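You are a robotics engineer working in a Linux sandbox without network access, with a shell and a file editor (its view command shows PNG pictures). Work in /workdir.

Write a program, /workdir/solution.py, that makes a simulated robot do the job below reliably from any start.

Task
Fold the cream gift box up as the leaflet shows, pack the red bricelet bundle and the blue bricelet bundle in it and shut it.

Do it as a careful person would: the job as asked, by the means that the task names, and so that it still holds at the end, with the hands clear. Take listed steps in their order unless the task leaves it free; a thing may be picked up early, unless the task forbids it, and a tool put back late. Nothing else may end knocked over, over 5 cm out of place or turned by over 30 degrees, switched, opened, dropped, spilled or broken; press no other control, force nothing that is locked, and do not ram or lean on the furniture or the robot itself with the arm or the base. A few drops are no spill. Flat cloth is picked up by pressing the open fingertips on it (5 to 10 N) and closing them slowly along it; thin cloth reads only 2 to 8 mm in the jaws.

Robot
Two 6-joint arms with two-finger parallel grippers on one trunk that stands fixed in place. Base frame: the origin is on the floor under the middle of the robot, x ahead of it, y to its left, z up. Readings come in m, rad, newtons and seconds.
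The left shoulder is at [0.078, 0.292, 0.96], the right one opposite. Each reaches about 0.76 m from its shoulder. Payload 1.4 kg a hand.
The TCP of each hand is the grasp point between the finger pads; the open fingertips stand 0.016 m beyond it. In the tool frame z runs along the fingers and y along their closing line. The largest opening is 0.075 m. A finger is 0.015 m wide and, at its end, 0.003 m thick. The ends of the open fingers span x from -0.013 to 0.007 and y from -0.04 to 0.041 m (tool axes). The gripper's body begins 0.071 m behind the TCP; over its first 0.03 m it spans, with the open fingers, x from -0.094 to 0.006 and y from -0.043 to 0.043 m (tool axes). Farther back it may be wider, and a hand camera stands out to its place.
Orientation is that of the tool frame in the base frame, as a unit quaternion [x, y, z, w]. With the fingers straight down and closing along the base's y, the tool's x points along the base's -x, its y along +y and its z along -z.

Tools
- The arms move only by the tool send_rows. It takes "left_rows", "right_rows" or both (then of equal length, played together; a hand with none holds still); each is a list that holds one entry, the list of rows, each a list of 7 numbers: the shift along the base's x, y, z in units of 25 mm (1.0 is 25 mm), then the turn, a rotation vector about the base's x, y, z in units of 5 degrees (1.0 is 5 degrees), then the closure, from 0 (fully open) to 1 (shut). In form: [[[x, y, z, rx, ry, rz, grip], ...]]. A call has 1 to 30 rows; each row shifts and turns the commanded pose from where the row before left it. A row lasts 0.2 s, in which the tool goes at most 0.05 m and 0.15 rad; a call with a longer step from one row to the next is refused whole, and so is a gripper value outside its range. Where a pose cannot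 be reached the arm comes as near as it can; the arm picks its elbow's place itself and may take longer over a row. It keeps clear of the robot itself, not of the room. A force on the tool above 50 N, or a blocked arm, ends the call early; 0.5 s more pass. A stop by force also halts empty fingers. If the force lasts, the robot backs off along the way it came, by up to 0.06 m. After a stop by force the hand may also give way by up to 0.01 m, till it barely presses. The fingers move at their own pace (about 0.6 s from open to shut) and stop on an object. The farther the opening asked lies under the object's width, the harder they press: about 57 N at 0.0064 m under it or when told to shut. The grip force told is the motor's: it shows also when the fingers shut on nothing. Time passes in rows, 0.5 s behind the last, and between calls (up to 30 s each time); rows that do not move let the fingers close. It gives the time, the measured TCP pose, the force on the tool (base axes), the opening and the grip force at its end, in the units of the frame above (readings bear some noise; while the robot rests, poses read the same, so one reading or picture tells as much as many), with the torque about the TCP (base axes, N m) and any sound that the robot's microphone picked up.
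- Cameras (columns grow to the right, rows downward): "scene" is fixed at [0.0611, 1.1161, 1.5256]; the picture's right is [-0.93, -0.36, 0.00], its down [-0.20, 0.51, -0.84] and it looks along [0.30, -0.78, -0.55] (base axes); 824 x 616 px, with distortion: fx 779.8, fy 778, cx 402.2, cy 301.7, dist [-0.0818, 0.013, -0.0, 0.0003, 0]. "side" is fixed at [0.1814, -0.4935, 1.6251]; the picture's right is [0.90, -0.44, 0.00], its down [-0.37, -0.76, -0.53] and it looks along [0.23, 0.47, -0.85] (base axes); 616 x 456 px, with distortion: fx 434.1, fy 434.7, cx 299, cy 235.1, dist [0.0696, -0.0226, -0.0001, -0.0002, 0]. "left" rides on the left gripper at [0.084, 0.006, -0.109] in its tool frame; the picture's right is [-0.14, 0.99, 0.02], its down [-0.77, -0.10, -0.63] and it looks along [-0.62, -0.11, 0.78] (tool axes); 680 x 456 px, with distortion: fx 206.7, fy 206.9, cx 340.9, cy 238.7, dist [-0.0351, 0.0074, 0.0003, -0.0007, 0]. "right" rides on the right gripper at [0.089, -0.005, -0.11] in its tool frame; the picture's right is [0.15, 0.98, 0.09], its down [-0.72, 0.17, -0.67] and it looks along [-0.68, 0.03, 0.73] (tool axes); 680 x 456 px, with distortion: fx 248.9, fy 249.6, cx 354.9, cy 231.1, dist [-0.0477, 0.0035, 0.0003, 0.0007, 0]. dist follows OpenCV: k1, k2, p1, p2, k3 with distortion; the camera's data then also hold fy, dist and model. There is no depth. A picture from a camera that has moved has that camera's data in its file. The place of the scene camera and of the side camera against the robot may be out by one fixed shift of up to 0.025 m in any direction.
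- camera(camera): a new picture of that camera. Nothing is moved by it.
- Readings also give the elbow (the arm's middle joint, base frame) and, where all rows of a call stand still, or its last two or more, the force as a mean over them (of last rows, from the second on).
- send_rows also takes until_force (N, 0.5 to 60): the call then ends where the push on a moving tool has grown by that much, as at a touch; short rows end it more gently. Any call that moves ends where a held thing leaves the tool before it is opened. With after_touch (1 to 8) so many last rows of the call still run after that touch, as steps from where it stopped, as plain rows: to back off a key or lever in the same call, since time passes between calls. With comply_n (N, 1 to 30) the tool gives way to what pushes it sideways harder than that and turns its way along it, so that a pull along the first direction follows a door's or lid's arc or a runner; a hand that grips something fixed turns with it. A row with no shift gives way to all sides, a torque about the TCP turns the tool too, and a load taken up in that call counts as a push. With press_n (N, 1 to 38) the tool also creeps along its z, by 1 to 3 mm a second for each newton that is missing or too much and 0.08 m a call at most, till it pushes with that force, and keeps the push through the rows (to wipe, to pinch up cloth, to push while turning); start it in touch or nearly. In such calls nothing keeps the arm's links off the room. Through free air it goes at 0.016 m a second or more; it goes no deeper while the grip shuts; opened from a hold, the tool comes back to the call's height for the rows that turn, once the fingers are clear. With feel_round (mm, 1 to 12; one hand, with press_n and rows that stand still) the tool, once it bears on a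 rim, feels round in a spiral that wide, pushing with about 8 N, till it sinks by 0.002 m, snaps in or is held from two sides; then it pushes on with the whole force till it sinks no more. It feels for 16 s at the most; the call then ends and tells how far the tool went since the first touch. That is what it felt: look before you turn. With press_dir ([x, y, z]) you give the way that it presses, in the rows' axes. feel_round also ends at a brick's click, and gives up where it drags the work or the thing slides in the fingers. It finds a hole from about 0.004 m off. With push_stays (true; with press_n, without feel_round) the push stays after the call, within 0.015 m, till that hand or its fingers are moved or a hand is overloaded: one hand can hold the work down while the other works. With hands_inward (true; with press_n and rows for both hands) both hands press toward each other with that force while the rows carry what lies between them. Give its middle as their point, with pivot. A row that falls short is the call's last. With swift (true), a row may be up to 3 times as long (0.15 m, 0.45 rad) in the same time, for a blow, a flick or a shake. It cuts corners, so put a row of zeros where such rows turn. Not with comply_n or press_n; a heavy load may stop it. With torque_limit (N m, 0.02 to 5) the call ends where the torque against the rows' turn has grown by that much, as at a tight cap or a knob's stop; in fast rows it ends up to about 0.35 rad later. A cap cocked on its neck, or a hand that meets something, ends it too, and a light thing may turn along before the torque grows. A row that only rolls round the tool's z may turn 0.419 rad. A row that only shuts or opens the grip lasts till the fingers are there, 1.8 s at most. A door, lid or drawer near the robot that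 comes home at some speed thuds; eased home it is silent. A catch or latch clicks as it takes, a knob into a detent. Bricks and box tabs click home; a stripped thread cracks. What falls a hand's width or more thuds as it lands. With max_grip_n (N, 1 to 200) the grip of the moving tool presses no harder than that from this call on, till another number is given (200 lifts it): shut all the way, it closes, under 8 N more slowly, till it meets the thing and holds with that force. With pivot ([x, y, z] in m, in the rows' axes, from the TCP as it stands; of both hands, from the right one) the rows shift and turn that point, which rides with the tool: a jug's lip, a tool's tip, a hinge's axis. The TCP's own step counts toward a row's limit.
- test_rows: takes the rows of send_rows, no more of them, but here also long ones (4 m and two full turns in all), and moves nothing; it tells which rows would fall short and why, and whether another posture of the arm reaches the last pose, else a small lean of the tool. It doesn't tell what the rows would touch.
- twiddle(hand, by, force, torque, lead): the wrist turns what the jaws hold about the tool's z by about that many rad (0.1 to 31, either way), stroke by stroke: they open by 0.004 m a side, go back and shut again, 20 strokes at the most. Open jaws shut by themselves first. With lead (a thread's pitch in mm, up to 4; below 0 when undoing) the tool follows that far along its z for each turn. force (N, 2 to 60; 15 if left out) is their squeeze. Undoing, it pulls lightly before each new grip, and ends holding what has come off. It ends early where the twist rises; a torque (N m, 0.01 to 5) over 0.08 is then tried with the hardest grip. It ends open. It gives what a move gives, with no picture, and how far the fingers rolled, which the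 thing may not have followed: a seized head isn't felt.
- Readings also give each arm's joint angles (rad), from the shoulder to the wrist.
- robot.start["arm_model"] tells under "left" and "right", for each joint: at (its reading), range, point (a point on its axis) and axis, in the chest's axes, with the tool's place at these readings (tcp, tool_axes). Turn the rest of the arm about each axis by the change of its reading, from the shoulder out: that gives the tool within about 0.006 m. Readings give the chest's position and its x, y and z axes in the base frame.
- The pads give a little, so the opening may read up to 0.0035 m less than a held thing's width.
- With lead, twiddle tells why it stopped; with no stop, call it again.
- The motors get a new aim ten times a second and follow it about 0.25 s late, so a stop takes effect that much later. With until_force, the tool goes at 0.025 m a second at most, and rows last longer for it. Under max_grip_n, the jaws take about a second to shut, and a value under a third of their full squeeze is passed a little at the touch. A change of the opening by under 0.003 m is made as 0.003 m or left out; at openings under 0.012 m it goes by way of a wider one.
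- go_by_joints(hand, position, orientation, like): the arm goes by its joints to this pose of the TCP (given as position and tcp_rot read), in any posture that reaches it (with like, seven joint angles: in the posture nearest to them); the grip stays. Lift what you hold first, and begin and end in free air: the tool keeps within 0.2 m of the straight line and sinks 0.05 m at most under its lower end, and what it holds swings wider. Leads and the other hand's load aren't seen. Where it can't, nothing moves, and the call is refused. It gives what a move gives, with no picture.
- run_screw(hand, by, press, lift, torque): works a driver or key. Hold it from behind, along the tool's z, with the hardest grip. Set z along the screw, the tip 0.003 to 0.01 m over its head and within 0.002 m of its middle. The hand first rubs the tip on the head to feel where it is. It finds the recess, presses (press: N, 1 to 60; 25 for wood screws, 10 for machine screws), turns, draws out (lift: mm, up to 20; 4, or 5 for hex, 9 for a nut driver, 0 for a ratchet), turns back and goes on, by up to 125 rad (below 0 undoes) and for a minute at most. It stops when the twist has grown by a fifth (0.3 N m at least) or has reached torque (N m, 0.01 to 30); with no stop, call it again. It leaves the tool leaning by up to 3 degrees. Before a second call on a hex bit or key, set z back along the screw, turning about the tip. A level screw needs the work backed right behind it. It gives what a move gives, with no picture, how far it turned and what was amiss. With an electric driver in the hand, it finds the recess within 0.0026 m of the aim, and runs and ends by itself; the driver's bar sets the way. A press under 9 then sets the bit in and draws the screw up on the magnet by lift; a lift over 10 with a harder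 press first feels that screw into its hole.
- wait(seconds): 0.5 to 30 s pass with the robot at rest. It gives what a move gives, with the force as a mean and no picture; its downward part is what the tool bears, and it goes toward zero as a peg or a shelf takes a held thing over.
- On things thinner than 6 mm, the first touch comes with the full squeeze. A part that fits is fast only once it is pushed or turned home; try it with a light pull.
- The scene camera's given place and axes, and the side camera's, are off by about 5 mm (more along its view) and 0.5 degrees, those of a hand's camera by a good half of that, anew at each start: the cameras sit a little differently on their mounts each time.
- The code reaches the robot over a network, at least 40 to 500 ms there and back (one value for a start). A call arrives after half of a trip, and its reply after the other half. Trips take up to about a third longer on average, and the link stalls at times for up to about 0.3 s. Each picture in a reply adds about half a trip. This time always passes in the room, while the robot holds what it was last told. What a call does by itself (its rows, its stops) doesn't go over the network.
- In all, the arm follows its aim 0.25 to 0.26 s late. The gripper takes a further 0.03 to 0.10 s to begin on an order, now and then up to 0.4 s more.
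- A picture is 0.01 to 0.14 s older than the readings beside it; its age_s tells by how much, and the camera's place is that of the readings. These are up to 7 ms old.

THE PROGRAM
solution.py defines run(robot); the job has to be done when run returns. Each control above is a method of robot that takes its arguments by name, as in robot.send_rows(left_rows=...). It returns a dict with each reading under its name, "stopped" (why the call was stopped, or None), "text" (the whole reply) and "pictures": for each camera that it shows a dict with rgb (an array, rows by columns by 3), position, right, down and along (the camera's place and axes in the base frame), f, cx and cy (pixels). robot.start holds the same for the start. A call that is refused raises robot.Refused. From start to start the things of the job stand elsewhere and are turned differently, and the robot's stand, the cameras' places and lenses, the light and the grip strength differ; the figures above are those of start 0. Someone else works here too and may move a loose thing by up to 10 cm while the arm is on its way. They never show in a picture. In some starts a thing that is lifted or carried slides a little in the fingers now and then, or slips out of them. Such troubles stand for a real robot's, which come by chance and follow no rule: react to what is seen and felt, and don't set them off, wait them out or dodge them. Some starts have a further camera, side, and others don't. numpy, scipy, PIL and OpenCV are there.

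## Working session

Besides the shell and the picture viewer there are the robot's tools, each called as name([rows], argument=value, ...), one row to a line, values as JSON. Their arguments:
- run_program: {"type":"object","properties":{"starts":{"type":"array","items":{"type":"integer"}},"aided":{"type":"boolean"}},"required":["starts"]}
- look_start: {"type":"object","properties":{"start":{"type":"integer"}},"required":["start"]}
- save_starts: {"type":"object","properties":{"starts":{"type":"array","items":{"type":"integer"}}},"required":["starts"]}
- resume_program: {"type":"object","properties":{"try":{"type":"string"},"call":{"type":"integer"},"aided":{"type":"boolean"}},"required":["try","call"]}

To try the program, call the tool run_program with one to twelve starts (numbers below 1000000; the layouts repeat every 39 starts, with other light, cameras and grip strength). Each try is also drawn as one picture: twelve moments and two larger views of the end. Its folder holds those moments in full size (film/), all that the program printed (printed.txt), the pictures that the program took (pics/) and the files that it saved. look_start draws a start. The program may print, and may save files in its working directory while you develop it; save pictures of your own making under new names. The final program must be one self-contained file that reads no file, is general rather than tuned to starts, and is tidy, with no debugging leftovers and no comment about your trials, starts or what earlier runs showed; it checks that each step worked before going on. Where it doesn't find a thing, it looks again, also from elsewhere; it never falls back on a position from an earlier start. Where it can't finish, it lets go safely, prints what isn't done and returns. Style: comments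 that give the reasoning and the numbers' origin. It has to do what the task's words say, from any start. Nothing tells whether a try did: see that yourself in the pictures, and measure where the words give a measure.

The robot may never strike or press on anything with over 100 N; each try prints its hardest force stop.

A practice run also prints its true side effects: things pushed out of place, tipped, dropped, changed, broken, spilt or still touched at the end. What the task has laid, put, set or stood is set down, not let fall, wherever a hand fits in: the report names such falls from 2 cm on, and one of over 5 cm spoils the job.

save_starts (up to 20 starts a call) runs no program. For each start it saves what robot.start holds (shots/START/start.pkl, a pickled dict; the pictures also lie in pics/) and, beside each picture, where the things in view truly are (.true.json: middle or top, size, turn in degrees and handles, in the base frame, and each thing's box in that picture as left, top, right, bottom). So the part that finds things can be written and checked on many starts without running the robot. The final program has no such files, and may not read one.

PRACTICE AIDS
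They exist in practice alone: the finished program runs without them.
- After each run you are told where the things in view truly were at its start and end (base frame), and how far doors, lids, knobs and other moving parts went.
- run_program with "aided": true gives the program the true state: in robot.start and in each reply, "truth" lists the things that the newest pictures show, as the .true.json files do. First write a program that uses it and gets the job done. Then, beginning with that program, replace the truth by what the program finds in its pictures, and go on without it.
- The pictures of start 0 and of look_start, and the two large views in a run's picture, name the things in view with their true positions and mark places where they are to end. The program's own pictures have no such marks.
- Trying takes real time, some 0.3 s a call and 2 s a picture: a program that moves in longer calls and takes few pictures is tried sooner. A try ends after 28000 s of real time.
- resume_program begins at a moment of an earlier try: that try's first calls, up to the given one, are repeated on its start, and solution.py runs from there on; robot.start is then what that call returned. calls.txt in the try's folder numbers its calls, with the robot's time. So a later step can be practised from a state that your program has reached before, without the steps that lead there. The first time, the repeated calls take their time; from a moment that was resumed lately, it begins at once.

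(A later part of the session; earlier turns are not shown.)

run_program(starts=[46,47,48,49,50,51,52,54,55,56], aided=true)

```text
start 46: the program ran to its end; ended at 1484 s after 616 calls; force stops 1, the hardest at 50 N; side effects: none; picture: runs/120_start46/film.png
truly, at the start (base frame, m): cream gift box middle [0.36, 0.032, 0.745], turned 37.0 degrees; bricelet bundle middle [0.241, 0.45, 0.756], turned -22.0 degrees; cream gift box inside top [0.359, 0.034, 0.747], turned 37.0 degrees; bricelet bundle middle [0.361, -0.273, 0.756], turned 41.0 degrees; cream gift box right lid wing middle [0.297, 0.273, 0.745], turned to 0.0 degrees (shut 90.0, open 0.0); cream gift box right back ear middle [0.374, 0.188, 0.745], turned to 0.0 degrees (shut 90.0, open 0.0); cream gift box left side middle [0.276, -0.032, 0.745], turned to 0.0 degrees (shut 90.0, open 0.0); cream gift box lid middle [0.223, 0.212, 0.745], turned to -0.0 degrees (shut 90.0, open 0.0); cream gift box back wall middle [0.29, 0.124, 0.745], turned to -0.0 degrees (shut 90.0, open 0.0); cream gift box left front ear middle [0.347, -0.125, 0.745], turned to -0.0 degrees (shut 90.0, open 0.0); cream gift box left back ear middle [0.206, 0.059, 0.745], turned to 0.0 degrees (shut 90.0, open 0.0); cream gift box right side middle [0.445, 0.097, 0.745], turned to -0.0 degrees (shut 90.0, open 0.0); cream gift box lid flap middle [0.158, 0.296, 0.745], turned to 0.0 degrees (shut 90.0, open 0.0); cream gift box front wall middle [0.431, -0.06, 0.745], turned to -0.0 degrees (shut 90.0, open 0.0); cream gift box wall top middle [0.448, -0.082, 0.745], turned to -0.0 degrees (shut 90.0, open 0.0); cream gift box inner wall middle [0.465, -0.104, 0.745], turned to 0.0 degrees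 (shut 90.0, open 0.0)
truly, at the end (base frame, m): cream gift box wall top middle [0.412, -0.124, 0.796], turned to 81.6 degrees (shut 90.0, open 0.0); cream gift box front wall middle [0.412, -0.127, 0.77], turned to 89.5 degrees (shut 90.0, open 0.0); cream gift box inner wall middle [0.412, -0.12, 0.772], turned to 97.5 degrees (shut 90.0, open 0.0); cream gift box lid flap middle [0.412, -0.116, 0.772], turned to 86.5 degrees (shut 90.0, open 0.0); cream gift box back wall middle [0.412, 0.055, 0.77], turned to 87.6 degrees (shut 90.0, open 0.0); cream gift box left side middle [0.331, -0.036, 0.77], turned to 90.4 degrees (shut 90.0, open 0.0); cream gift box left lid wing middle [0.339, -0.032, 0.775], turned to 98.8 degrees (shut 90.0, open 0.0); cream gift box lid middle [0.412, -0.029, 0.794], turned to 93.3 degrees (shut 90.0, open 0.0)
truly, parts that move: cream gift box right lid wing turns from 90 (shut) to 0 (open) degrees: 0 at the start, 0 to 172 on the way, 99 at the end; cream gift box right back ear turns from 90 (shut) to 0 (open) degrees: 0 at the start, -76.6 to 158.5 on the way, 89.5 at the end; cream gift box left side turns from 90 (shut) to 0 (open) degrees: 0 at the start, 0 to 160.6 on the way, 90.4 at the end; cream gift box lid turns from 90 (shut) to 0 (open) degrees: -0 at the start, -2.1 to 93.3 on the way, 93.3 at the end; cream gift box back wall turns from 90 (shut) to 0 (open) degrees: -0 at the start, -6.8 to 90.5 on the way, 87.6 at the end; cream gift box left front ear turns from 90 (shut) to 0 (open) degrees: -0 at the start, -77.6 to 165.1 on the way, 89.6 at the end; cream gift box left back ear turns from 90 (shut) to 0 (open) degrees: 0 at the start, -77.8 to 164.3 on the way, 89.5 at the end; cream gift box right side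 turns from 90 (shut) to 0 (open) degrees: -0 at the start, -0 to 160.3 on the way, 90.3 at the end
the near side wall off the table: stopped in row 7 (left hand): the force on the tool passed its limit at 50 N (the readings are from after the stop); the commanded pose is now the measured one
   HEARD 362 click, click
ALL DONE

start 47: the program ran to its end; ended at 1705 s after 697 calls; force stops 0; side effects: none; picture: runs/120_start47/film.png
truly, at the start (base frame, m): cream gift box middle [0.372, -0.035, 0.751], turned -13.0 degrees; bricelet bundle middle [0.263, -0.371, 0.762], turned -84.0 degrees; cream gift box inside top [0.373, -0.034, 0.752], turned -13.0 degrees; bricelet bundle middle [0.394, 0.368, 0.762], turned 19.0 degrees; cream gift box inner wall middle [0.335, -0.192, 0.751], turned to -0.0 degrees (shut 90.0, open 0.0); cream gift box wall top middle [0.341, -0.167, 0.751], turned to -0.0 degrees (shut 90.0, open 0.0); cream gift box front wall middle [0.347, -0.141, 0.751], turned to -0.0 degrees (shut 90.0, open 0.0); cream gift box right front ear middle [0.449, -0.169, 0.751], turned to -0.0 degrees (shut 90.0, open 0.0); cream gift box left front ear middle [0.244, -0.12, 0.751], turned to -0.0 degrees (shut 90.0, open 0.0); cream gift box left back ear middle [0.295, 0.094, 0.751], turned to 0.0 degrees (shut 90.0, open 0.0); cream gift box left side middle [0.27, -0.011, 0.751], turned to 0.0 degrees (shut 90.0, open 0.0); cream gift box left lid wing middle [0.329, 0.196, 0.751], turned to 0.0 degrees (shut 90.0, open 0.0); cream gift box right side middle [0.475, -0.06, 0.751], turned to 0.0 degrees (shut 90.0, open 0.0); cream gift box back wall middle [0.398, 0.07, 0.751], turned to -0.0 degrees (shut 90.0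, open 0.0); cream gift box lid middle [0.422, 0.171, 0.751], turned to 0.0 degrees (shut 90.0, open 0.0); cream gift box right back ear middle [0.5, 0.045, 0.751], turned to 0.0 degrees (shut 90.0, open 0.0)
truly, at the end (base frame, m): cream gift box middle [0.404, -0.02, 0.751], turned 0.0 degrees; cream gift box wall top middle [0.404, -0.103, 0.797], turned to 81.1 degrees (shut 90.0, open 0.0); cream gift box front wall middle [0.404, -0.106, 0.774], turned to 89.4 degrees (shut 90.0, open 0.0); cream gift box inner wall middle [0.404, -0.099, 0.775], turned to 97.8 degrees (shut 90.0, open 0.0); cream gift box lid flap middle [0.404, -0.095, 0.778], turned to 86.8 degrees (shut 90.0, open 0.0); cream gift box back wall middle [0.403, 0.067, 0.774], turned to 87.3 degrees (shut 90.0, open 0.0); cream gift box left side middle [0.321, -0.021, 0.774], turned to 90.4 degrees (shut 90.0, open 0.0); cream gift box left lid wing middle [0.328, -0.017, 0.779], turned to 99.5 degrees (shut 90.0, open 0.0)
truly, parts that move: cream gift box inner wall turns from 90 (shut) to 0 (open) degrees: -0 at the start, -0 to 110.7 on the way, 97.8 at the end; cream gift box wall top turns from 90 (shut) to 0 (open) degrees: -0 at the start, -0.1 to 98.4 on the way, 81.1 at the end; cream gift box front wall turns from 90 (shut) to 0 (open) degrees: -0 at the start, -1.3 to 90.7 on the way, 89.4 at the end; cream gift box right front ear turns from 90 (shut) to 0 (open) degrees: -0 at the start, -78.1 to 165 on the way, 89.6 at the end; cream gift box left front ear turns from 90 (shut) to 0 (open) degrees: -0 at the start, -78.5 to 164.5 on the way, 89.6 at the end; cream gift box left back ear turns from 90 (shut) to 0 (open) degrees: 0 at the start, -78.2 to 165.5 on the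 way, 89.4 at the end; cream gift box left side turns from 90 (shut) to 0 (open) degrees: 0 at the start, 0 to 160.7 on the way, 90.4 at the end; cream gift box left lid wing turns from 90 (shut) to 0 (open) degrees: 0 at the start, 0 to 172 on the way, 99.5 at the end
   HEARD 424 click, click
ALL DONE

start 48: the program ran to its end; ended at 1409 s after 628 calls; force stops 0; side effects: none; picture: runs/120_start48/film.png
truly, at the start (base frame, m): cream gift box middle [0.405, -0.016, 0.738], turned 6.0 degrees; bricelet bundle middle [0.553, -0.382, 0.749], turned -113.0 degrees; cream gift box inside top [0.405, -0.015, 0.739], turned 6.0 degrees; bricelet bundle middle [0.401, 0.48, 0.749], turned -152.0 degrees; cream gift box left back ear middle [0.294, 0.082, 0.738], turned to 0.0 degrees (shut 90.0, open 0.0); cream gift box left lid wing middle [0.293, 0.191, 0.738], turned to 0.0 degrees (shut 90.0, open 0.0); cream gift box back wall middle [0.394, 0.093, 0.738], turned to -0.0 degrees (shut 90.0, open 0.0); cream gift box lid middle [0.384, 0.196, 0.738], turned to 0.0 degrees (shut 90.0, open 0.0); cream gift box left side middle [0.304, -0.026, 0.738], turned to -0.0 degrees (shut 90.0, open 0.0); cream gift box lid flap middle [0.375, 0.295, 0.738], turned to 0.0 degrees (shut 90.0, open 0.0); cream gift box right lid wing middle [0.475, 0.208, 0.738], turned to 0.0 degrees (shut 90.0, open 0.0); cream gift box right back ear middle [0.495, 0.102, 0.738], turned to 0.0 degrees (shut 90.0, open 0.0); cream gift box right side middle [0.506, -0.007, 0.738], turned to -0.0 degrees (shut 90.0, open 0.0); cream gift box left front ear middle [0.315, -0.134, 0.738], turned to -0.0 degrees (shut 90.0, open 0.0); cream gift box front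 wall middle [0.416, -0.125, 0.738], turned to -0.0 degrees (shut 90.0, open 0.0); cream gift box inner wall middle [0.421, -0.183, 0.738], turned to -0.0 degrees (shut 90.0, open 0.0)
truly, at the end (base frame, m): cream gift box middle [0.398, 0.009, 0.738], turned 5.0 degrees; cream gift box wall top middle [0.405, -0.071, 0.789], turned to 83.2 degrees (shut 90.0, open 0.0); cream gift box back wall middle [0.391, 0.094, 0.763], turned to 87.6 degrees (shut 90.0, open 0.0); cream gift box front wall middle [0.405, -0.075, 0.763], turned to 89.5 degrees (shut 90.0, open 0.0); cream gift box inner wall middle [0.405, -0.068, 0.764], turned to 96.0 degrees (shut 90.0, open 0.0); cream gift box lid flap middle [0.404, -0.063, 0.765], turned to 86.3 degrees (shut 90.0, open 0.0)
truly, parts that move: cream gift box left back ear turns from 90 (shut) to 0 (open) degrees: 0 at the start, -75.9 to 164.5 on the way, 89.5 at the end; cream gift box left lid wing turns from 90 (shut) to 0 (open) degrees: 0 at the start, 0 to 171.6 on the way, 98 at the end; cream gift box back wall turns from 90 (shut) to 0 (open) degrees: -0 at the start, -2.3 to 90.5 on the way, 87.6 at the end; cream gift box lid turns from 90 (shut) to 0 (open) degrees: 0 at the start, -1.9 to 93.5 on the way, 93.5 at the end; cream gift box left side turns from 90 (shut) to 0 (open) degrees: -0 at the start, -0 to 160.2 on the way, 90.1 at the end; cream gift box lid flap turns from 90 (shut) to 0 (open) degrees: 0 at the start, -46.9 to 112.5 on the way, 86.3 at the end; cream gift box right lid wing turns from 90 (shut) to 0 (open) degrees: 0 at the start, 0 to 172 on the way, 98.4 at the end; cream gift box right back ear turns from 90 (shut) to 0 (open) degrees: 0 at the start, -78.1 to 164.1 on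 the way, 89.5 at the end
   HEARD 346 click, click
ALL DONE

start 49: the program ran to its end; ended at 1493 s after 615 calls; force stops 0; side effects: none; picture: runs/120_start49/film.png
truly, at the start (base frame, m): cream gift box middle [0.432, -0.009, 0.747], turned 2.0 degrees; bricelet bundle middle [0.614, 0.439, 0.757], turned 29.0 degrees; cream gift box inside top [0.432, -0.007, 0.748], turned 2.0 degrees; bricelet bundle middle [0.417, -0.289, 0.757], turned -173.0 degrees; cream gift box left front ear middle [0.339, -0.126, 0.747], turned to -0.0 degrees (shut 90.0, open 0.0); cream gift box left side middle [0.334, -0.013, 0.747], turned to -0.0 degrees (shut 90.0, open 0.0); cream gift box front wall middle [0.437, -0.123, 0.747], turned to -0.0 degrees (shut 90.0, open 0.0); cream gift box wall top middle [0.438, -0.15, 0.747], turned to -0.0 degrees (shut 90.0, open 0.0); cream gift box inner wall middle [0.439, -0.178, 0.747], turned to 0.0 degrees (shut 90.0, open 0.0); cream gift box lid flap middle [0.419, 0.318, 0.747], turned to 0.0 degrees (shut 90.0, open 0.0); cream gift box right front ear middle [0.535, -0.118, 0.747], turned to -0.0 degrees (shut 90.0, open 0.0); cream gift box left back ear middle [0.329, 0.1, 0.747], turned to 0.0 degrees (shut 90.0, open 0.0); cream gift box right side middle [0.531, -0.005, 0.747], turned to -0.0 degrees (shut 90.0, open 0.0); cream gift box back wall middle [0.428, 0.105, 0.747], turned to -0.0 degrees (shut 90.0, open 0.0); cream gift box left lid wing middle [0.335, 0.213, 0.747], turned to 0.0 degrees (shut 90.0, open 0.0); cream gift box lid middle [0.423, 0.214, 0.747], turned to 0.0 degrees (shut 90.0, open 0.0)
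truly, at the end (base frame, m): cream gift box middle [0.408, 0.004, 0.747], turned 4.0 degrees; bricelet bundle middle [0.375, 0.014, 0.76], turned -88.0 degrees; bricelet bundle middle [0.436, 0.016, 0.76], turned -85.0 degrees; cream gift box left front ear middle [0.368, -0.086, 0.771], turned to 89.6 degrees (shut 90.0, open 0.0); cream gift box left back ear middle [0.355, 0.086, 0.771], turned to 89.4 degrees (shut 90.0, open 0.0); cream gift box wall top middle [0.415, -0.083, 0.796], turned to 81.9 degrees (shut 90.0, open 0.0); cream gift box back wall middle [0.401, 0.094, 0.771], turned to 87.5 degrees (shut 90.0, open 0.0); cream gift box front wall middle [0.415, -0.086, 0.771], turned to 89.5 degrees (shut 90.0, open 0.0); cream gift box inner wall middle [0.415, -0.079, 0.772], turned to 97.2 degrees (shut 90.0, open 0.0); cream gift box right front ear middle [0.462, -0.079, 0.771], turned to 89.6 degrees (shut 90.0, open 0.0)
truly, parts that move: cream gift box left front ear turns from 90 (shut) to 0 (open) degrees: -0 at the start, -77.7 to 165.5 on the way, 89.6 at the end; cream gift box left side turns from 90 (shut) to 0 (open) degrees: -0 at the start, -0 to 160.6 on the way, 90.2 at the end; cream gift box front wall turns from 90 (shut) to 0 (open) degrees: -0 at the start, -5.4 to 90.7 on the way, 89.5 at the end; cream gift box wall top turns from 90 (shut) to 0 (open) degrees: -0 at the start, -0 to 98.2 on the way, 81.9 at the end; cream gift box inner wall turns from 90 (shut) to 0 (open) degrees: 0 at the start, 0 to 106.9 on the way, 97.2 at the end; cream gift box lid flap turns from 90 (shut) to 0 (open) degrees: 0 at the start, -47.5 to 110.9 on the way, 86.6 at the end; cream gift box right front ear turns from 90 (shut) to 0 (open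) degrees: -0 at the start, -78 to 164.8 on the way, 89.6 at the end; cream gift box left back ear turns from 90 (shut) to 0 (open) degrees: 0 at the start, -77.7 to 164.6 on the way, 89.4 at the end
   HEARD 352 click, click
ALL DONE

start 50: the program ran to its end; ended at 1664 s after 670 calls; force stops 0; side effects: none; picture: runs/120_start50/film.png
truly, at the start (base frame, m): cream gift box middle [0.385, -0.006, 0.745], turned 19.0 degrees; bricelet bundle middle [0.35, -0.387, 0.756], turned -10.0 degrees; cream gift box inside top [0.384, -0.004, 0.746], turned 19.0 degrees; bricelet bundle middle [0.462, 0.348, 0.756], turned -135.0 degrees; cream gift box back wall middle [0.35, 0.093, 0.745], turned to -0.0 degrees (shut 90.0, open 0.0); cream gift box lid middle [0.318, 0.186, 0.745], turned to -0.0 degrees (shut 90.0, open 0.0); cream gift box left lid wing middle [0.234, 0.16, 0.745], turned to 0.0 degrees (shut 90.0, open 0.0); cream gift box left back ear middle [0.259, 0.06, 0.745], turned to 0.0 degrees (shut 90.0, open 0.0); cream gift box right lid wing middle [0.399, 0.218, 0.745], turned to 0.0 degrees (shut 90.0, open 0.0); cream gift box left front ear middle [0.327, -0.136, 0.745], turned to -0.0 degrees (shut 90.0, open 0.0); cream gift box right back ear middle [0.442, 0.124, 0.745], turned to 0.0 degrees (shut 90.0, open 0.0); cream gift box left side middle [0.293, -0.038, 0.745], turned to -0.0 degrees (shut 90.0, open 0.0); cream gift box lid flap middle [0.286, 0.275, 0.745], turned to 0.0 degrees (shut 90.0, open 0.0); cream gift box right side middle [0.477, 0.027, 0.745], turned to -0.0 degrees (shut 90.0, open 0.0); cream gift box front wall middle [0.419, -0.104, 0.745], turned to -0.0 degrees (shut 90.0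, open 0.0); cream gift box wall top middle [0.428, -0.129, 0.745], turned to -0.0 degrees (shut 90.0, open 0.0)
truly, at the end (base frame, m): cream gift box inside top [0.403, -0.046, 0.746], turned 1.0 degrees; cream gift box wall top middle [0.404, -0.125, 0.792], turned to 80.7 degrees (shut 90.0, open 0.0); cream gift box front wall middle [0.404, -0.128, 0.769], turned to 89.5 degrees (shut 90.0, open 0.0); cream gift box inner wall middle [0.404, -0.121, 0.77], turned to 98.3 degrees (shut 90.0, open 0.0); cream gift box left side middle [0.329, -0.048, 0.768], turned to 90.1 degrees (shut 90.0, open 0.0); cream gift box left lid wing middle [0.337, -0.043, 0.771], turned to 100.4 degrees (shut 90.0, open 0.0); cream gift box lid middle [0.403, -0.04, 0.789], turned to 94.7 degrees (shut 90.0, open 0.0); cream gift box back wall middle [0.402, 0.035, 0.768], turned to 87.5 degrees (shut 90.0, open 0.0)
truly, parts that move: cream gift box back wall turns from 90 (shut) to 0 (open) degrees: -0 at the start, -1.8 to 90.6 on the way, 87.5 at the end; cream gift box lid turns from 90 (shut) to 0 (open) degrees: -0 at the start, -1.7 to 94.7 on the way, 94.7 at the end; cream gift box left lid wing turns from 90 (shut) to 0 (open) degrees: 0 at the start, 0 to 172 on the way, 100.4 at the end; cream gift box left back ear turns from 90 (shut) to 0 (open) degrees: 0 at the start, -77.7 to 164.4 on the way, 89.4 at the end; cream gift box right lid wing turns from 90 (shut) to 0 (open) degrees: 0 at the start, 0 to 172 on the way, 99.6 at the end; cream gift box left front ear turns from 90 (shut) to 0 (open) degrees: -0 at the start, -77.8 to 165 on the way, 89.6 at the end; cream gift box right back ear turns from 90 (shut) to 0 (open) degrees: 0 at the start, -77.6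 to 165 on the way, 89.4 at the end; cream gift box left side turns from 90 (shut) to 0 (open) degrees: -0 at the start, -0 to 160.5 on the way, 90.1 at the end
   HEARD 401 click, click
ALL DONE

start 51: the program ran to its end; ended at 1560 s after 675 calls; force stops 0; side effects: none; picture: runs/120_start51/film.png
truly, at the start (base frame, m): cream gift box middle [0.456, 0.023, 0.75], turned 4.0 degrees; bricelet bundle middle [0.434, 0.487, 0.761], turned 99.0 degrees; cream gift box inside top [0.456, 0.024, 0.752], turned 4.0 degrees; bricelet bundle middle [0.65, -0.177, 0.761], turned -147.0 degrees; cream gift box lid flap middle [0.434, 0.328, 0.75], turned to 0.0 degrees (shut 90.0, open 0.0); cream gift box left lid wing middle [0.347, 0.227, 0.75], turned to 0.0 degrees (shut 90.0, open 0.0); cream gift box lid middle [0.441, 0.231, 0.75], turned to 0.0 degrees (shut 90.0, open 0.0); cream gift box left front ear middle [0.361, -0.094, 0.75], turned to -0.0 degrees (shut 90.0, open 0.0); cream gift box inner wall middle [0.468, -0.136, 0.75], turned to 0.0 degrees (shut 90.0, open 0.0); cream gift box wall top middle [0.466, -0.11, 0.75], turned to -0.0 degrees (shut 90.0, open 0.0); cream gift box front wall middle [0.464, -0.084, 0.75], turned to -0.0 degrees (shut 90.0, open 0.0); cream gift box left back ear middle [0.345, 0.121, 0.75], turned to 0.0 degrees (shut 90.0, open 0.0)
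truly, at the end (base frame, m): cream gift box middle [0.427, -0.005, 0.75], turned 6.0 degrees; cream gift box wall top middle [0.436, -0.086, 0.796], turned to 80.5 degrees (shut 90.0, open 0.0); cream gift box front wall middle [0.436, -0.089, 0.773], turned to 89.4 degrees (shut 90.0, open 0.0); cream gift box back wall middle [0.418, 0.08, 0.773], turned to 87.2 degrees (shut 90.0, open 0.0); cream gift box inner wall middle [0.435, -0.082, 0.774], turned to 98.5 degrees (shut 90.0, open 0.0); cream gift box lid flap middle [0.435, -0.078, 0.78], turned to 87.6 degrees (shut 90.0, open 0.0)
truly, parts that move: cream gift box lid flap turns from 90 (shut) to 0 (open) degrees: 0 at the start, -46.8 to 115.6 on the way, 87.6 at the end; cream gift box left lid wing turns from 90 (shut) to 0 (open) degrees: 0 at the start, 0 to 172 on the way, 99.6 at the end; cream gift box lid turns from 90 (shut) to 0 (open) degrees: 0 at the start, -2 to 91.8 on the way, 91.8 at the end; cream gift box left front ear turns from 90 (shut) to 0 (open) degrees: -0 at the start, -77.8 to 165.3 on the way, 89.6 at the end; cream gift box inner wall turns from 90 (shut) to 0 (open) degrees: 0 at the start, 0 to 111.4 on the way, 98.5 at the end; cream gift box wall top turns from 90 (shut) to 0 (open) degrees: -0 at the start, -0 to 98.6 on the way, 80.5 at the end; cream gift box front wall turns from 90 (shut) to 0 (open) degrees: -0 at the start, -4.3 to 91 on the way, 89.4 at the end; cream gift box left back ear turns from 90 (shut) to 0 (open) degrees: 0 at the start, -77.5 to 165.3 on the way, 89.4 at the end
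   HEARD 383 click, click
ALL DONE

start 52: the program ran to its end; ended at 1499 s after 698 calls; force stops 1, the hardest at 50 N; side effects: none; picture: runs/120_start52/film.png
truly, at the start (base frame, m): cream gift box middle [0.447, -0.053, 0.746], turned 19.0 degrees; bricelet bundle middle [0.299, 0.455, 0.757], turned -103.0 degrees; cream gift box inside top [0.446, -0.052, 0.747], turned 19.0 degrees; bricelet bundle middle [0.389, -0.306, 0.757], turned 120.0 degrees; cream gift box left side middle [0.346, -0.088, 0.746], turned to 0.0 degrees (shut 90.0, open 0.0); cream gift box left front ear middle [0.381, -0.192, 0.746], turned to -0.0 degrees (shut 90.0, open 0.0); cream gift box left back ear middle [0.312, 0.012, 0.746], turned to 0.0 degrees (shut 90.0, open 0.0); cream gift box left lid wing middle [0.288, 0.114, 0.746], turned to 0.0 degrees (shut 90.0, open 0.0); cream gift box front wall middle [0.481, -0.154, 0.746], turned to -0.0 degrees (shut 90.0, open 0.0); cream gift box wall top middle [0.49, -0.178, 0.746], turned to -0.0 degrees (shut 90.0, open 0.0); cream gift box back wall middle [0.413, 0.047, 0.746], turned to -0.0 degrees (shut 90.0, open 0.0); cream gift box lid middle [0.38, 0.142, 0.746], turned to 0.0 degrees (shut 90.0, open 0.0); cream gift box inner wall middle [0.498, -0.202, 0.746], turned to 0.0 degrees (shut 90.0, open 0.0); cream gift box lid flap middle [0.349, 0.233, 0.746], turned to 0.0 degrees (shut 90.0, open 0.0); cream gift box right side middle [0.548, -0.019, 0.746], turned to 0.0 degrees (shut 90.0, open 0.0); cream gift box right lid wing middle [0.471, 0.177, 0.746], turned to 0.0 degrees (shut 90.0, open 0.0)
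truly, at the end (base frame, m): cream gift box inside top [0.404, -0.031, 0.747], turned 2.0 degrees; cream gift box wall top middle [0.406, -0.113, 0.792], turned to 81.8 degrees (shut 90.0, open 0.0); cream gift box front wall middle [0.407, -0.116, 0.769], turned to 89.4 degrees (shut 90.0, open 0.0); cream gift box inner wall middle [0.406, -0.109, 0.77], turned to 97.2 degrees (shut 90.0, open 0.0); cream gift box lid flap middle [0.406, -0.105, 0.772], turned to 86.4 degrees (shut 90.0, open 0.0); cream gift box back wall middle [0.402, 0.051, 0.769], turned to 87.3 degrees (shut 90.0, open 0.0); cream gift box left side middle [0.32, -0.035, 0.769], turned to 90.4 degrees (shut 90.0, open 0.0); cream gift box left lid wing middle [0.327, -0.031, 0.773], turned to 99.0 degrees (shut 90.0, open 0.0); cream gift box lid middle [0.404, -0.026, 0.791], turned to 93.2 degrees (shut 90.0, open 0.0)
truly, parts that move: cream gift box left side turns from 90 (shut) to 0 (open) degrees: 0 at the start, 0 to 160.8 on the way, 90.4 at the end; cream gift box left front ear turns from 90 (shut) to 0 (open) degrees: -0 at the start, -78.8 to 165.9 on the way, 89.6 at the end; cream gift box left back ear turns from 90 (shut) to 0 (open) degrees: 0 at the start, -78.4 to 164.2 on the way, 89.4 at the end; cream gift box left lid wing turns from 90 (shut) to 0 (open) degrees: 0 at the start, -0.4 to 172 on the way, 99 at the end; cream gift box front wall turns from 90 (shut) to 0 (open) degrees: -0 at the start, -1.8 to 90.8 on the way, 89.4 at the end; cream gift box wall top turns from 90 (shut) to 0 (open) degrees: -0 at the start, -0.1 to 98.7 on the way, 81.8 at the end; cream gift box back wall turns from 90 (shut) to 0 (open) degrees: -0 at the start, -4.7 to 90.6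 on the way, 87.3 at the end; cream gift box lid turns from 90 (shut) to 0 (open) degrees: 0 at the start, -2.1 to 93.2 on the way, 93.2 at the end
the far side wall up: stopped in row 3 (left hand): the force on the tool passed its limit at 50 N (the readings are from after the stop); the commanded pose is now the measured one
   HEARD 397 click, click
ALL DONE

start 54: the program ran to its end; ended at 1513 s after 706 calls; force stops 0; side effects: none; picture: runs/120_start54/film.png
truly, at the start (base frame, m): cream gift box middle [0.394, -0.182, 0.75], turned 15.0 degrees; bricelet bundle middle [0.523, 0.233, 0.761], turned -124.0 degrees; cream gift box inside top [0.394, -0.18, 0.751], turned 15.0 degrees; bricelet bundle middle [0.364, -0.457, 0.761], turned -21.0 degrees; cream gift box left front ear middle [0.312, -0.326, 0.75], turned to -0.0 degrees (shut 90.0, open 0.0); cream gift box front wall middle [0.424, -0.295, 0.75], turned to -0.0 degrees (shut 90.0, open 0.0); cream gift box wall top middle [0.432, -0.324, 0.75], turned to -0.0 degrees (shut 90.0, open 0.0); cream gift box left side middle [0.281, -0.211, 0.75], turned to 0.0 degrees (shut 90.0, open 0.0); cream gift box inner wall middle [0.439, -0.353, 0.75], turned to -0.0 degrees (shut 90.0, open 0.0); cream gift box lid flap middle [0.309, 0.143, 0.75], turned to 0.0 degrees (shut 90.0, open 0.0); cream gift box right front ear middle [0.537, -0.267, 0.75], turned to -0.0 degrees (shut 90.0, open 0.0); cream gift box left back ear middle [0.252, -0.099, 0.75], turned to 0.0 degrees (shut 90.0, open 0.0); cream gift box right side middle [0.507, -0.152, 0.75], turned to -0.0 degrees (shut 90.0, open 0.0); cream gift box back wall middle [0.364, -0.068, 0.75], turned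 to -0.0 degrees (shut 90.0, open 0.0); cream gift box right back ear middle [0.477, -0.04, 0.75], turned to 0.0 degrees (shut 90.0, open 0.0); cream gift box right lid wing middle [0.438, 0.07, 0.75], turned to 0.0 degrees (shut 90.0, open 0.0)
truly, at the end (base frame, m): cream gift box wall top middle [0.424, -0.102, 0.804], turned to 82.6 degrees (shut 90.0, open 0.0); cream gift box front wall middle [0.424, -0.105, 0.777], turned to 89.5 degrees (shut 90.0, open 0.0); cream gift box inner wall middle [0.424, -0.098, 0.778], turned to 96.6 degrees (shut 90.0, open 0.0); cream gift box lid flap middle [0.424, -0.093, 0.778], turned to 86.7 degrees (shut 90.0, open 0.0); cream gift box back wall middle [0.422, 0.077, 0.777], turned to 87.7 degrees (shut 90.0, open 0.0); cream gift box left side middle [0.334, -0.015, 0.777], turned to 90.5 degrees (shut 90.0, open 0.0)
truly, parts that move: cream gift box left front ear turns from 90 (shut) to 0 (open) degrees: -0 at the start, -76.4 to 165.1 on the way, 89.6 at the end; cream gift box front wall turns from 90 (shut) to 0 (open) degrees: -0 at the start, -6.1 to 90.6 on the way, 89.5 at the end; cream gift box wall top turns from 90 (shut) to 0 (open) degrees: -0 at the start, -0.3 to 98.5 on the way, 82.6 at the end; cream gift box left side turns from 90 (shut) to 0 (open) degrees: 0 at the start, 0 to 160.3 on the way, 90.5 at the end; cream gift box inner wall turns from 90 (shut) to 0 (open) degrees: -0 at the start, -0 to 110.2 on the way, 96.6 at the end; cream gift box lid flap turns from 90 (shut) to 0 (open) degrees: 0 at the start, -47 to 105.4 on the way, 86.7 at the end; cream gift box right front ear turns from 90 (shut) to 0 (open) degrees: -0 at the start, -76.6 to 164 on the way, 89.6 at the end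; cream gift box left back ear turns from 90 (shut) to 0 (open) degrees: 0 at the start, -76.1 to 164.1 on the way, 89.5 at the end
the far side wall up: not yet as it should be
   HEARD 401 click, click
ALL DONE

start 55: the program ran to its end; ended at 1734 s after 772 calls; force stops 1, the hardest at 50 N; side effects: none; picture: runs/120_start55/film.png
truly, at the start (base frame, m): cream gift box middle [0.471, 0.039, 0.749], turned -29.0 degrees; bricelet bundle middle [0.349, 0.429, 0.76], turned -177.0 degrees; cream gift box inside top [0.472, 0.04, 0.75], turned -29.0 degrees; bricelet bundle middle [0.51, -0.299, 0.76], turned 167.0 degrees; cream gift box inner wall middle [0.392, -0.105, 0.749], turned to -0.0 degrees (shut 90.0, open 0.0); cream gift box wall top middle [0.406, -0.08, 0.749], turned to -0.0 degrees (shut 90.0, open 0.0); cream gift box left front ear middle [0.322, -0.002, 0.749], turned to -0.0 degrees (shut 90.0, open 0.0); cream gift box front wall middle [0.42, -0.054, 0.749], turned to -0.0 degrees (shut 90.0, open 0.0); cream gift box left side middle [0.373, 0.092, 0.749], turned to -0.0 degrees (shut 90.0, open 0.0); cream gift box left back ear middle [0.425, 0.185, 0.749], turned to 0.0 degrees (shut 90.0, open 0.0); cream gift box right front ear middle [0.517, -0.109, 0.749], turned to -0.0 degrees (shut 90.0, open 0.0); cream gift box left lid wing middle [0.484, 0.271, 0.749], turned to 0.0 degrees (shut 90.0, open 0.0); cream gift box right side middle [0.568, -0.015, 0.749], turned to -0.0 degrees (shut 90.0, open 0.0); cream gift box back wall middle [0.522, 0.132, 0.749], turned to -0.0 degrees (shut 90.0, open 0.0); cream gift box lid middle [0.571, 0.22, 0.749], turned to 0.0 degrees (shut 90.0, open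 0.0); cream gift box right back ear middle [0.619, 0.077, 0.749], turned to 0.0 degrees (shut 90.0, open 0.0)
truly, at the end (base frame, m): cream gift box wall top middle [0.423, -0.094, 0.801], turned to 81.3 degrees (shut 90.0, open 0.0); cream gift box front wall middle [0.423, -0.097, 0.775], turned to 89.5 degrees (shut 90.0, open 0.0); cream gift box inner wall middle [0.423, -0.09, 0.776], turned to 97.8 degrees (shut 90.0, open 0.0); cream gift box lid flap middle [0.422, -0.086, 0.775], turned to 86.1 degrees (shut 90.0, open 0.0); cream gift box back wall middle [0.409, 0.064, 0.775], turned to 87.7 degrees (shut 90.0, open 0.0); cream gift box left side middle [0.331, -0.025, 0.775], turned to 90.1 degrees (shut 90.0, open 0.0); cream gift box left lid wing middle [0.338, -0.02, 0.778], turned to 98.8 degrees (shut 90.0, open 0.0)
truly, parts that move: cream gift box inner wall turns from 90 (shut) to 0 (open) degrees: -0 at the start, -0 to 110.3 on the way, 97.8 at the end; cream gift box wall top turns from 90 (shut) to 0 (open) degrees: -0 at the start, -0.1 to 98.3 on the way, 81.3 at the end; cream gift box left front ear turns from 90 (shut) to 0 (open) degrees: -0 at the start, -76.8 to 164.7 on the way, 89.6 at the end; cream gift box front wall turns from 90 (shut) to 0 (open) degrees: -0 at the start, -0 to 90.6 on the way, 89.5 at the end; cream gift box left side turns from 90 (shut) to 0 (open) degrees: -0 at the start, -0 to 160.5 on the way, 90.1 at the end; cream gift box left back ear turns from 90 (shut) to 0 (open) degrees: 0 at the start, -77.2 to 164 on the way, 89.5 at the end; cream gift box right front ear turns from 90 (shut) to 0 (open) degrees: -0 at the start, -77.2 to 164.1 on the way, 89.6 at the end; cream gift box left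 lid wing turns from 90 (shut) to 0 (open) degrees: 0 at the start, 0 to 172 on the way, 98.8 at the end
the near side wall off the table: stopped in row 6 (left hand): the force on the tool passed its limit at 50 N (the readings are from after the stop); the commanded pose is now the measured one
   HEARD 438 click, click
the red bundle packed: stopped in row 13 (left hand): the held thing left the tool; the commanded pose is now the measured one
ALL DONE

start 56: the program ran to its end; ended at 1470 s after 685 calls; force stops 0; side effects: none; picture: runs/120_start56/film.png
truly, at the start (base frame, m): cream gift box middle [0.434, -0.083, 0.743], turned 111.0 degrees; bricelet bundle middle [0.408, 0.148, 0.754], turned -26.0 degrees; cream gift box inside top [0.432, -0.084, 0.745], turned 111.0 degrees; bricelet bundle middle [0.432, -0.514, 0.754], turned 163.0 degrees; cream gift box right back ear middle [0.295, -0.031, 0.743], turned to 0.0 degrees (shut 90.0, open 0.0); cream gift box left lid wing middle [0.261, -0.245, 0.743], turned to 0.0 degrees (shut 90.0, open 0.0); cream gift box right lid wing middle [0.197, -0.08, 0.743], turned to 0.0 degrees (shut 90.0, open 0.0); cream gift box right side middle [0.398, 0.009, 0.743], turned to 0.0 degrees (shut 90.0, open 0.0); cream gift box left back ear middle [0.366, -0.215, 0.743], turned to 0.0 degrees (shut 90.0, open 0.0); cream gift box lid middle [0.232, -0.161, 0.743], turned to -0.0 degrees (shut 90.0, open 0.0); cream gift box back wall middle [0.33, -0.123, 0.743], turned to 0.0 degrees (shut 90.0, open 0.0); cream gift box lid flap middle [0.138, -0.197, 0.743], turned to -0.0 degrees (shut 90.0, open 0.0); cream gift box left side middle [0.469, -0.175, 0.743], turned to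 -0.0 degrees (shut 90.0, open 0.0); cream gift box right front ear middle [0.501, 0.049, 0.743], turned to 0.0 degrees (shut 90.0, open 0.0); cream gift box front wall middle [0.537, -0.043, 0.743], turned to -0.0 degrees (shut 90.0, open 0.0); cream gift box wall top middle [0.562, -0.033, 0.743], turned to 0.0 degrees (shut 90.0, open 0.0)
truly, at the end (base frame, m): cream gift box middle [0.39, 0.007, 0.743], turned 179.0 degrees; cream gift box wall top middle [0.392, 0.091, 0.791], turned to 82.4 degrees (shut 90.0, open 0.0); cream gift box front wall middle [0.392, 0.094, 0.767], turned to 89.4 degrees (shut 90.0, open 0.0); cream gift box inner wall middle [0.392, 0.087, 0.768], turned to 96.6 degrees (shut 90.0, open 0.0); cream gift box right back ear middle [0.34, -0.076, 0.767], turned to 89.4 degrees (shut 90.0, open 0.0); cream gift box lid flap middle [0.392, 0.083, 0.767], turned to 85.9 degrees (shut 90.0, open 0.0); cream gift box back wall middle [0.389, -0.081, 0.767], turned to 87.4 degrees (shut 90.0, open 0.0)
truly, parts that move: cream gift box right back ear turns from 90 (shut) to 0 (open) degrees: 0 at the start, -78.1 to 164.1 on the way, 89.4 at the end; cream gift box left lid wing turns from 90 (shut) to 0 (open) degrees: 0 at the start, 0 to 172 on the way, 99.2 at the end; cream gift box right lid wing turns from 90 (shut) to 0 (open) degrees: 0 at the start, 0 to 172 on the way, 98.9 at the end; cream gift box right side turns from 90 (shut) to 0 (open) degrees: 0 at the start, 0 to 160.7 on the way, 89.7 at the end; cream gift box left back ear turns from 90 (shut) to 0 (open) degrees: 0 at the start, -77.6 to 164.9 on the way, 89.4 at the end; cream gift box lid turns from 90 (shut) to 0 (open) degrees: -0 at the start, -2.1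 to 93.8 on the way, 93.8 at the end; cream gift box back wall turns from 90 (shut) to 0 (open) degrees: 0 at the start, -3.9 to 90.6 on the way, 87.4 at the end; cream gift box lid flap turns from 90 (shut) to 0 (open) degrees: -0 at the start, -48.3 to 110.4 on the way, 85.9 at the end
   HEARD 405 click, click
ALL DONE
```

```bash
cd /workdir && cp -r src src_120; for s in 46 55 52; do grep -B7 -A2 "passed its limit" runs/120_start$s/trace.txt | cut -c1-130; echo; done; grep -B14 -A12 "not yet" runs/120_start54/trace.txt | cut -c1-130;  sed -n '/== 16/,/== 17/p' runs/120_start55/trace.txt | cut -c1-130
```

```text
#124 down  |  | d0,1,0 | -105,-161,-3 -35,27,-7
#126 scoop 39.3 0.959 | nFE=35 | d0,1,0 | -105,-131,32 -36,25,-6
#128 before  | nFE=14 | d0,1,0 | -105,-161,3 -36,27,-7
#129 pinch 2.2 | nFE=45 | d0,1,0 | -100,-112,25 -36,27,-7
#130 twist 2 | nW=52 | d0,1,0 | -75,-111,30 -36,27,-7
#131 swivel 2.5 | nW=30 nFE=49 | d-2,0,-2 | -72,-117,31 -37,26,-7
#133 back 2 | nW=89 nFE=-28 | d-3,-1,-4 t1 | -118,-124,2 -38,27,-6
  >> the near side wall off the table: stopped in row 7 (left hand): the force on the tool passed its limit at 50 N (the readings 
#137 fix step 2.85 | nW=49 nFE=1 | d5,3,0 | -110,-127,123 -26,20,121
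#138 fix step 6.98 |  | d5,3,0 | -110,-127,122 -27,39,115

#133 down  |  | d0,-2,0 | -109,-155,-3 -40,29,-5
#135 scoop 41.6 0.986 | nFE=39 | d0,-2,0 | -109,-122,37 -37,25,-1
#137 before  | nFE=16 | d0,-2,0 | -110,-153,3 -39,29,-6
#138 pinch 2 | nFE=46 | d1,-2,0 | -105,-106,26 -39,29,-6
#139 twist 2 | nW=51 | d1,-2,0 | -78,-104,34 -39,29,-5
#140 swivel 2.3 | nW=32 nFE=50 | d-1,-5,-2 | -74,-112,34 -40,28,-5
#142 back 2 | nW=89 nFE=-31 | d-3,-6,-3 | -120,-119,5 -40,27,-5
  >> the near side wall off the table: stopped in row 6 (left hand): the force on the tool passed its limit at 50 N (the readings 
#146 fix step 2.33 | nW=49 nFE=1 | d7,-4,-1 | -112,-125,122 -34,19,120
#147 fix step 3.5 |  | d7,-4,-1 | -112,-125,122 -32,38,117

#224 down  |  | d3,-3,1 | 132,-13,-3 -58,27,-15
#226 crank 74.7 3 -18.9 | fW=86 | d3,-3,1 | 90,-10,29 -56,28,-15
#227 crank 77.6 4.5 0.554 | fW=94 | d3,-3,1 | 84,-11,29 -56,28,-15
#228 crank 89.3 4.5 -0.00512 | fW=100 | d3,-3,1 | 81,-11,28 -56,28,-15
#229 crank 94.9 6 -0.318 |  | d3,-3,1 | 79,-11,28 -56,28,-15
#230 crank 98 7.5 -0.603 | fW=108 | d3,-3,1 | 75,-11,28 -56,28,-15
#231 crank 105 7.5 -0.0713 | fW=112 | d3,-3,1 | 74,-11,27 -56,28,-15
  >> the far side wall up: stopped in row 3 (left hand): the force on the tool passed its limit at 50 N (the readings are from aft
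#235 fix step 1.79 | fW=66 fFE=3 | d-34,1,-4 | 69,-12,121 -50,19,121
#236 fix step 11.6 |  | d-34,1,-4 | 69,-12,121 -51,38,117

#227 crank 105 13.5 -0.125 | front=-4 rim=3 fW=101 | d1,1,0 t1 | 76,-12,35 -59,28,-11
#228 crank 109 14 0.296 | fW=105 | d1,1,0 t1 | 73,-12,35 -59,28,-11
#229 crank 112 14 1.49 |  | d1,1,0 t1 | 73,-12,35 -59,28,-11
#230 crank 113 14 1.29 |  | d1,1,0 t1 | 73,-12,35 -59,28,-11
#231 crank 113 14 1.19 |  | d1,1,0 t1 | 73,-12,34 -60,28,-11
#232 crank 114 14 0.964 | fFE=23 | d1,1,0 t1 | 73,-12,34 -60,28,-11
#233 crank 114 14 1.09 |  | d1,1,0 t1 | 72,-12,34 -60,28,-11
#234 crank 114 14 1.09 |  | d1,1,0 t1 | 72,-12,34 -60,28,-11
#235 crank 115 14 1.08 |  | d1,1,0 t1 | 72,-12,34 -60,28,-11
#236 crank 115 14 1.11 | fW=107 | d1,1,0 t1 | 72,-12,34 -60,28,-11
#237 crank 115 14 1.2 | fFE=20 | d1,1,0 t1 | 71,-12,34 -60,28,-11
#238 crank 116 14 1.12 | front=-6 fW=110 | d1,1,0 t1 | 70,-12,34 -60,28,-11
#239 pressed 128 0.772 | front=-0 rim=-0 fW=95 | d1,1,0 | 81,-14,7 -59,28,-11
#248 look q0.34 373,-211,-6 fW~66 nW~90 fFE~25 fBE~-5 | fW=64 | d-1,-1,1
  >> the far side wall up: not yet as it should be
#255 look q0.34 373,-211,-6 fW~66 nW~90 fFE~25 fBE~-5 |  | d-1,-1,1
#259 down  |  | d0,-2,1 | 144,-13,-3 -65,28,-11
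#261 crank 90.8 3 -15.3 | fW=95 | d1,-2,1 | 86,-14,36 -61,30,-11
#262 crank 94.7 4.5 -0.596 |  | d1,-2,1 | 84,-13,35 -61,30,-11
#263 crank 97.5 6 -1.38 |  | d1,-2,1 | 83,-14,34 -61,30,-11
#264 crank 99.1 7.5 -2.08 |  | d1,-2,1 | 82,-14,34 -61,30,-11
#265 crank 101 9 -1.81 | front=-2 fW=102 | d0,-2,1 t1 | 79,-13,34 -61,30,-11
#266 crank 106 10.5 -0.834 | fW=106 fFE=18 | d0,-2,1 t1 | 75,-13,33 -61,30,-11
#267 crank 111 12 -0.663 | front=-6 rim=2 fW=111 | d0,-2,1 t1 | 70,-13,32 -61,31,-10
#268 crank 119 12 0.225 |  | d0,-2,1 t1 | 69,-14,31 -61,31,-10
#269 crank 120 13.5 -0.162 | front=-0 rim=0 fW=141 fFE=-14 fBE=-12 | d0,-2,-0 | 52,-15,21 -62,30,-11
#270 pressed 166 0.82 | fW=160 fFE=-77 fBE=-76 | d0,-2,-0 | 46,-17,7 -61,30,-11
== 16 the red bundle packed #622
#627 close 2,-1 |  | d0,2,-0 | -155,-397,200 -22,528,78
#629 grip 48.4 |  | d0,2,-0 | -155,-397,200 -24,524,3
  >> the red bundle packed: stopped in row 13 (left hand): the held thing left the tool; the commanded pose is now the measured on
#635 fix step 0.895 |  | d0,2,-0 | -155,-397,200 -34,6,120
#636 fix step 0.253 |  | d0,2,-0 | -155,-397,200 -34,26,115
#644 look q0.48 419,-13,5 |  | d0,1,-0
#644 aside 364,436 93 |  | d0,1,-0 | -3,-94,142 4,199,145
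#649 close -1,2 |  | d0,1,-0 | -155,-396,205 -21,422,80
#651 grip 48.4 |  | d0,1,-0 | -155,-396,205 -24,422,9
#653 above 48.4 |  | d0,1,-0 | -155,-396,205 -14,453,20
#654 down 48.4 |  | d0,1,-0 | -155,-396,205 -15,452,9
#663 look q0.49 419,-13,5 |  | d0,1,-1
#668 close 2,1 |  | d0,1,-1 | -161,-395,202 -16,456,79
#670 grip 48.4 |  | d0,1,-1 | -161,-395,202 -17,456,5
#673 above 48.4 |  | d0,1,-1 | -161,-395,202 -35,6,93
#674 down 48.4 |  | d0,1,-1 | -161,-395,202 -38,7,15
#683 look q0.49 420,-12,5 |  | d-1,0,-1
#686 packed -3,2 3.4 |  | d-1,0,-1 | -51,-4,174 -77,443,207
#693 look q0.50 419,-13,5 |  | d0,1,0
== 17 the blue bundle packed #693
```

```bash
cd /workdir && for d in runs/119* runs/120*; do echo -n "${d: -2}: "; sed -n '/== 2/,/== 4/p' $d/trace.txt | grep -E " (swivel|back|left) |look.*fW" | head -4 | sed -E 's/^#[0-9]+ //; s/\| -?[0-9]+,-?[0-9]+,-?[0-9]+ -?[0-9]+,-?[0-9]+,-?[0-9]+$//; s/look q\S+ (\S+) .*/@\1/; s/\| //g' | tr '\n' ';'; sed -n '/== 3/,/== 4/p' $d/trace.txt | grep crank | awk '{if($4>m)m=$4} END{printf " Ff=%s", m}';  sed -n '/== 1 /,/== 2/p' $d/trace.txt | grep crank | awk '{if($4>m)m=$4} END{print " Fn="m}'; done
```

```text
14: swivel 4 fW=30 fFE=52 d2,-4,2 ;back 3.9 fW=84 fFE=-19 d2,-4,2 ;left  fW=46 fFE=3 d2,-4,2 ;@377,38,-3; Ff=7.5 Fn=6
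18: swivel 2.6 fW=28 fFE=51 d7,-6,7 ;back 2 fW=93 fFE=-20 d11,-9,10 t1 ;left  fW=51 fFE=11 d11,-9,10 ;@387,33,6; Ff=9 Fn=4.5
22: swivel 2.4 fW=32 fFE=50 d1,-5,5 ;back 2.1 fW=89 fFE=-23 d1,-5,8 ;left  fW=49 fFE=4 d1,-5,8 ;@366,35,3; Ff=7.5 Fn=7.5
32: swivel 4 fW=32 d2,-2,1 ;back 3.1 fW=84 fFE=-30 d2,-2,1 ;left  fW=46 fFE=3 d2,-2,1 ;@391,39,-4; Ff=9 Fn=7.5
40: swivel 2.2 fW=34 fFE=49 d4,-5,3 ;back 2.2 fW=87 fFE=-27 d4,-5,3 ;left  fW=48 fFE=3 d4,-5,3 ;@371,35,-2; Ff=7.5 Fn=4.5
41: swivel 2.2 fW=29 fFE=50 d4,-4,6 ;back 2.2 fW=90 fFE=-23 d6,-6,8 t1 ;left  fW=49 fFE=3 d6,-6,8 ;@373,-25,-2; Ff=9 Fn=7.5
44: swivel 2.9 fW=32 fFE=49 d2,-6,4 ;back 2.5 fW=86 fFE=-28 d3,-6,4 ;left  fW=48 fFE=3 d3,-6,4 ;@332,36,4; Ff=6 Fn=4.5
45: swivel 2.3 fW=32 fFE=50 d3,-4,-7 ;back 2.3 fW=91 fFE=-23 d4,-3,-8 t1 ;left  fW=50 fFE=3 d3,-2,-8 ;@371,-41,-3; Ff=7.5 Fn=7.5
46: swivel 2.8 fW=31 fFE=48 d4,-1,6 ;back 2.2 fW=91 fFE=-23 d7,-3,8 ;left  fW=50 fFE=3 d7,-3,8 ;@382,61,3; Ff=7.5 Fn=6
47: swivel 3.4 fW=32 fFE=48 d4,-6,4 ;back 2.9 fW=86 fFE=-26 d4,-6,4 ;left  fW=48 fFE=3 d4,-6,4 ;@380,35,-2; Ff=9 Fn=7.5
48: swivel 2.2 fW=31 fFE=51 d8,-7,6 ;back 2.2 fW=92 fFE=-22 d12,-8,9 t1 ;left  fW=50 fFE=13 d12,-8,9 ;@410,12,4; Ff=9 Fn=4.5
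49: swivel 2.2 fW=25 fFE=53 d5,-12,12 ;back 2.1 fW=93 fFE=-16 d7,-14,15 t2 ;left  fW=51 fFE=15 d7,-13,15 ;@384,8,8; Ff=12 Fn=7.5
50: swivel 3.2 fW=32 fFE=48 d4,-2,6 ;back 3 fW=87 fFE=-24 d4,-2,6 ;left  fW=48 fFE=3 d4,-2,6 ;@392,18,0; Ff=9 Fn=7.5
51: swivel 2.7 fW=20 fFE=55 d11,-17,15 ;back 2 back=4 fW=95 fFE=-10 fBE=-3 d17,-20,19 t4 ;left  back=0 fW=52 fFE=17 d17,-18,19 ;@390,39,13; Ff=13.5 Fn=6
52: swivel 2.6 fW=25 fFE=52 d2,-11,9 ;back 2.1 fW=92 fFE=-18 d6,-14,12 t1 ;left  fW=50 fFE=9 d6,-13,12 ;@371,-14,3; Ff=9 Fn=7.5
54: swivel 2.1 fW=28 fFE=51 d2,-11,12 ;back 2.5 front=-4 back=2 fW=83 fFE=8 d3,-11,13 t2 ;left  front=0 back=0 fW=41 fFE=25 d3,-10,13 ;@372,27,8; Ff=14 Fn=7.5
55: swivel 2.3 fW=32 fFE=50 d7,-6,5 ;back 2 fW=90 fFE=-24 d9,-8,7 t1 ;left  fW=49 fFE=3 d9,-8,7 ;@373,33,1; Ff=7.5 Fn=4.5
56: swivel 2.5 fW=27 fFE=52 d11,-8,-7 ;back 4 front=-7 back=2 fW=88 fFE=-5 d13,-11,-9 t2 ;left  front=1 back=0 fW=48 fFE=13 d8,-6,-5 ;@391,-35,0; Ff=12 Fn=6
```

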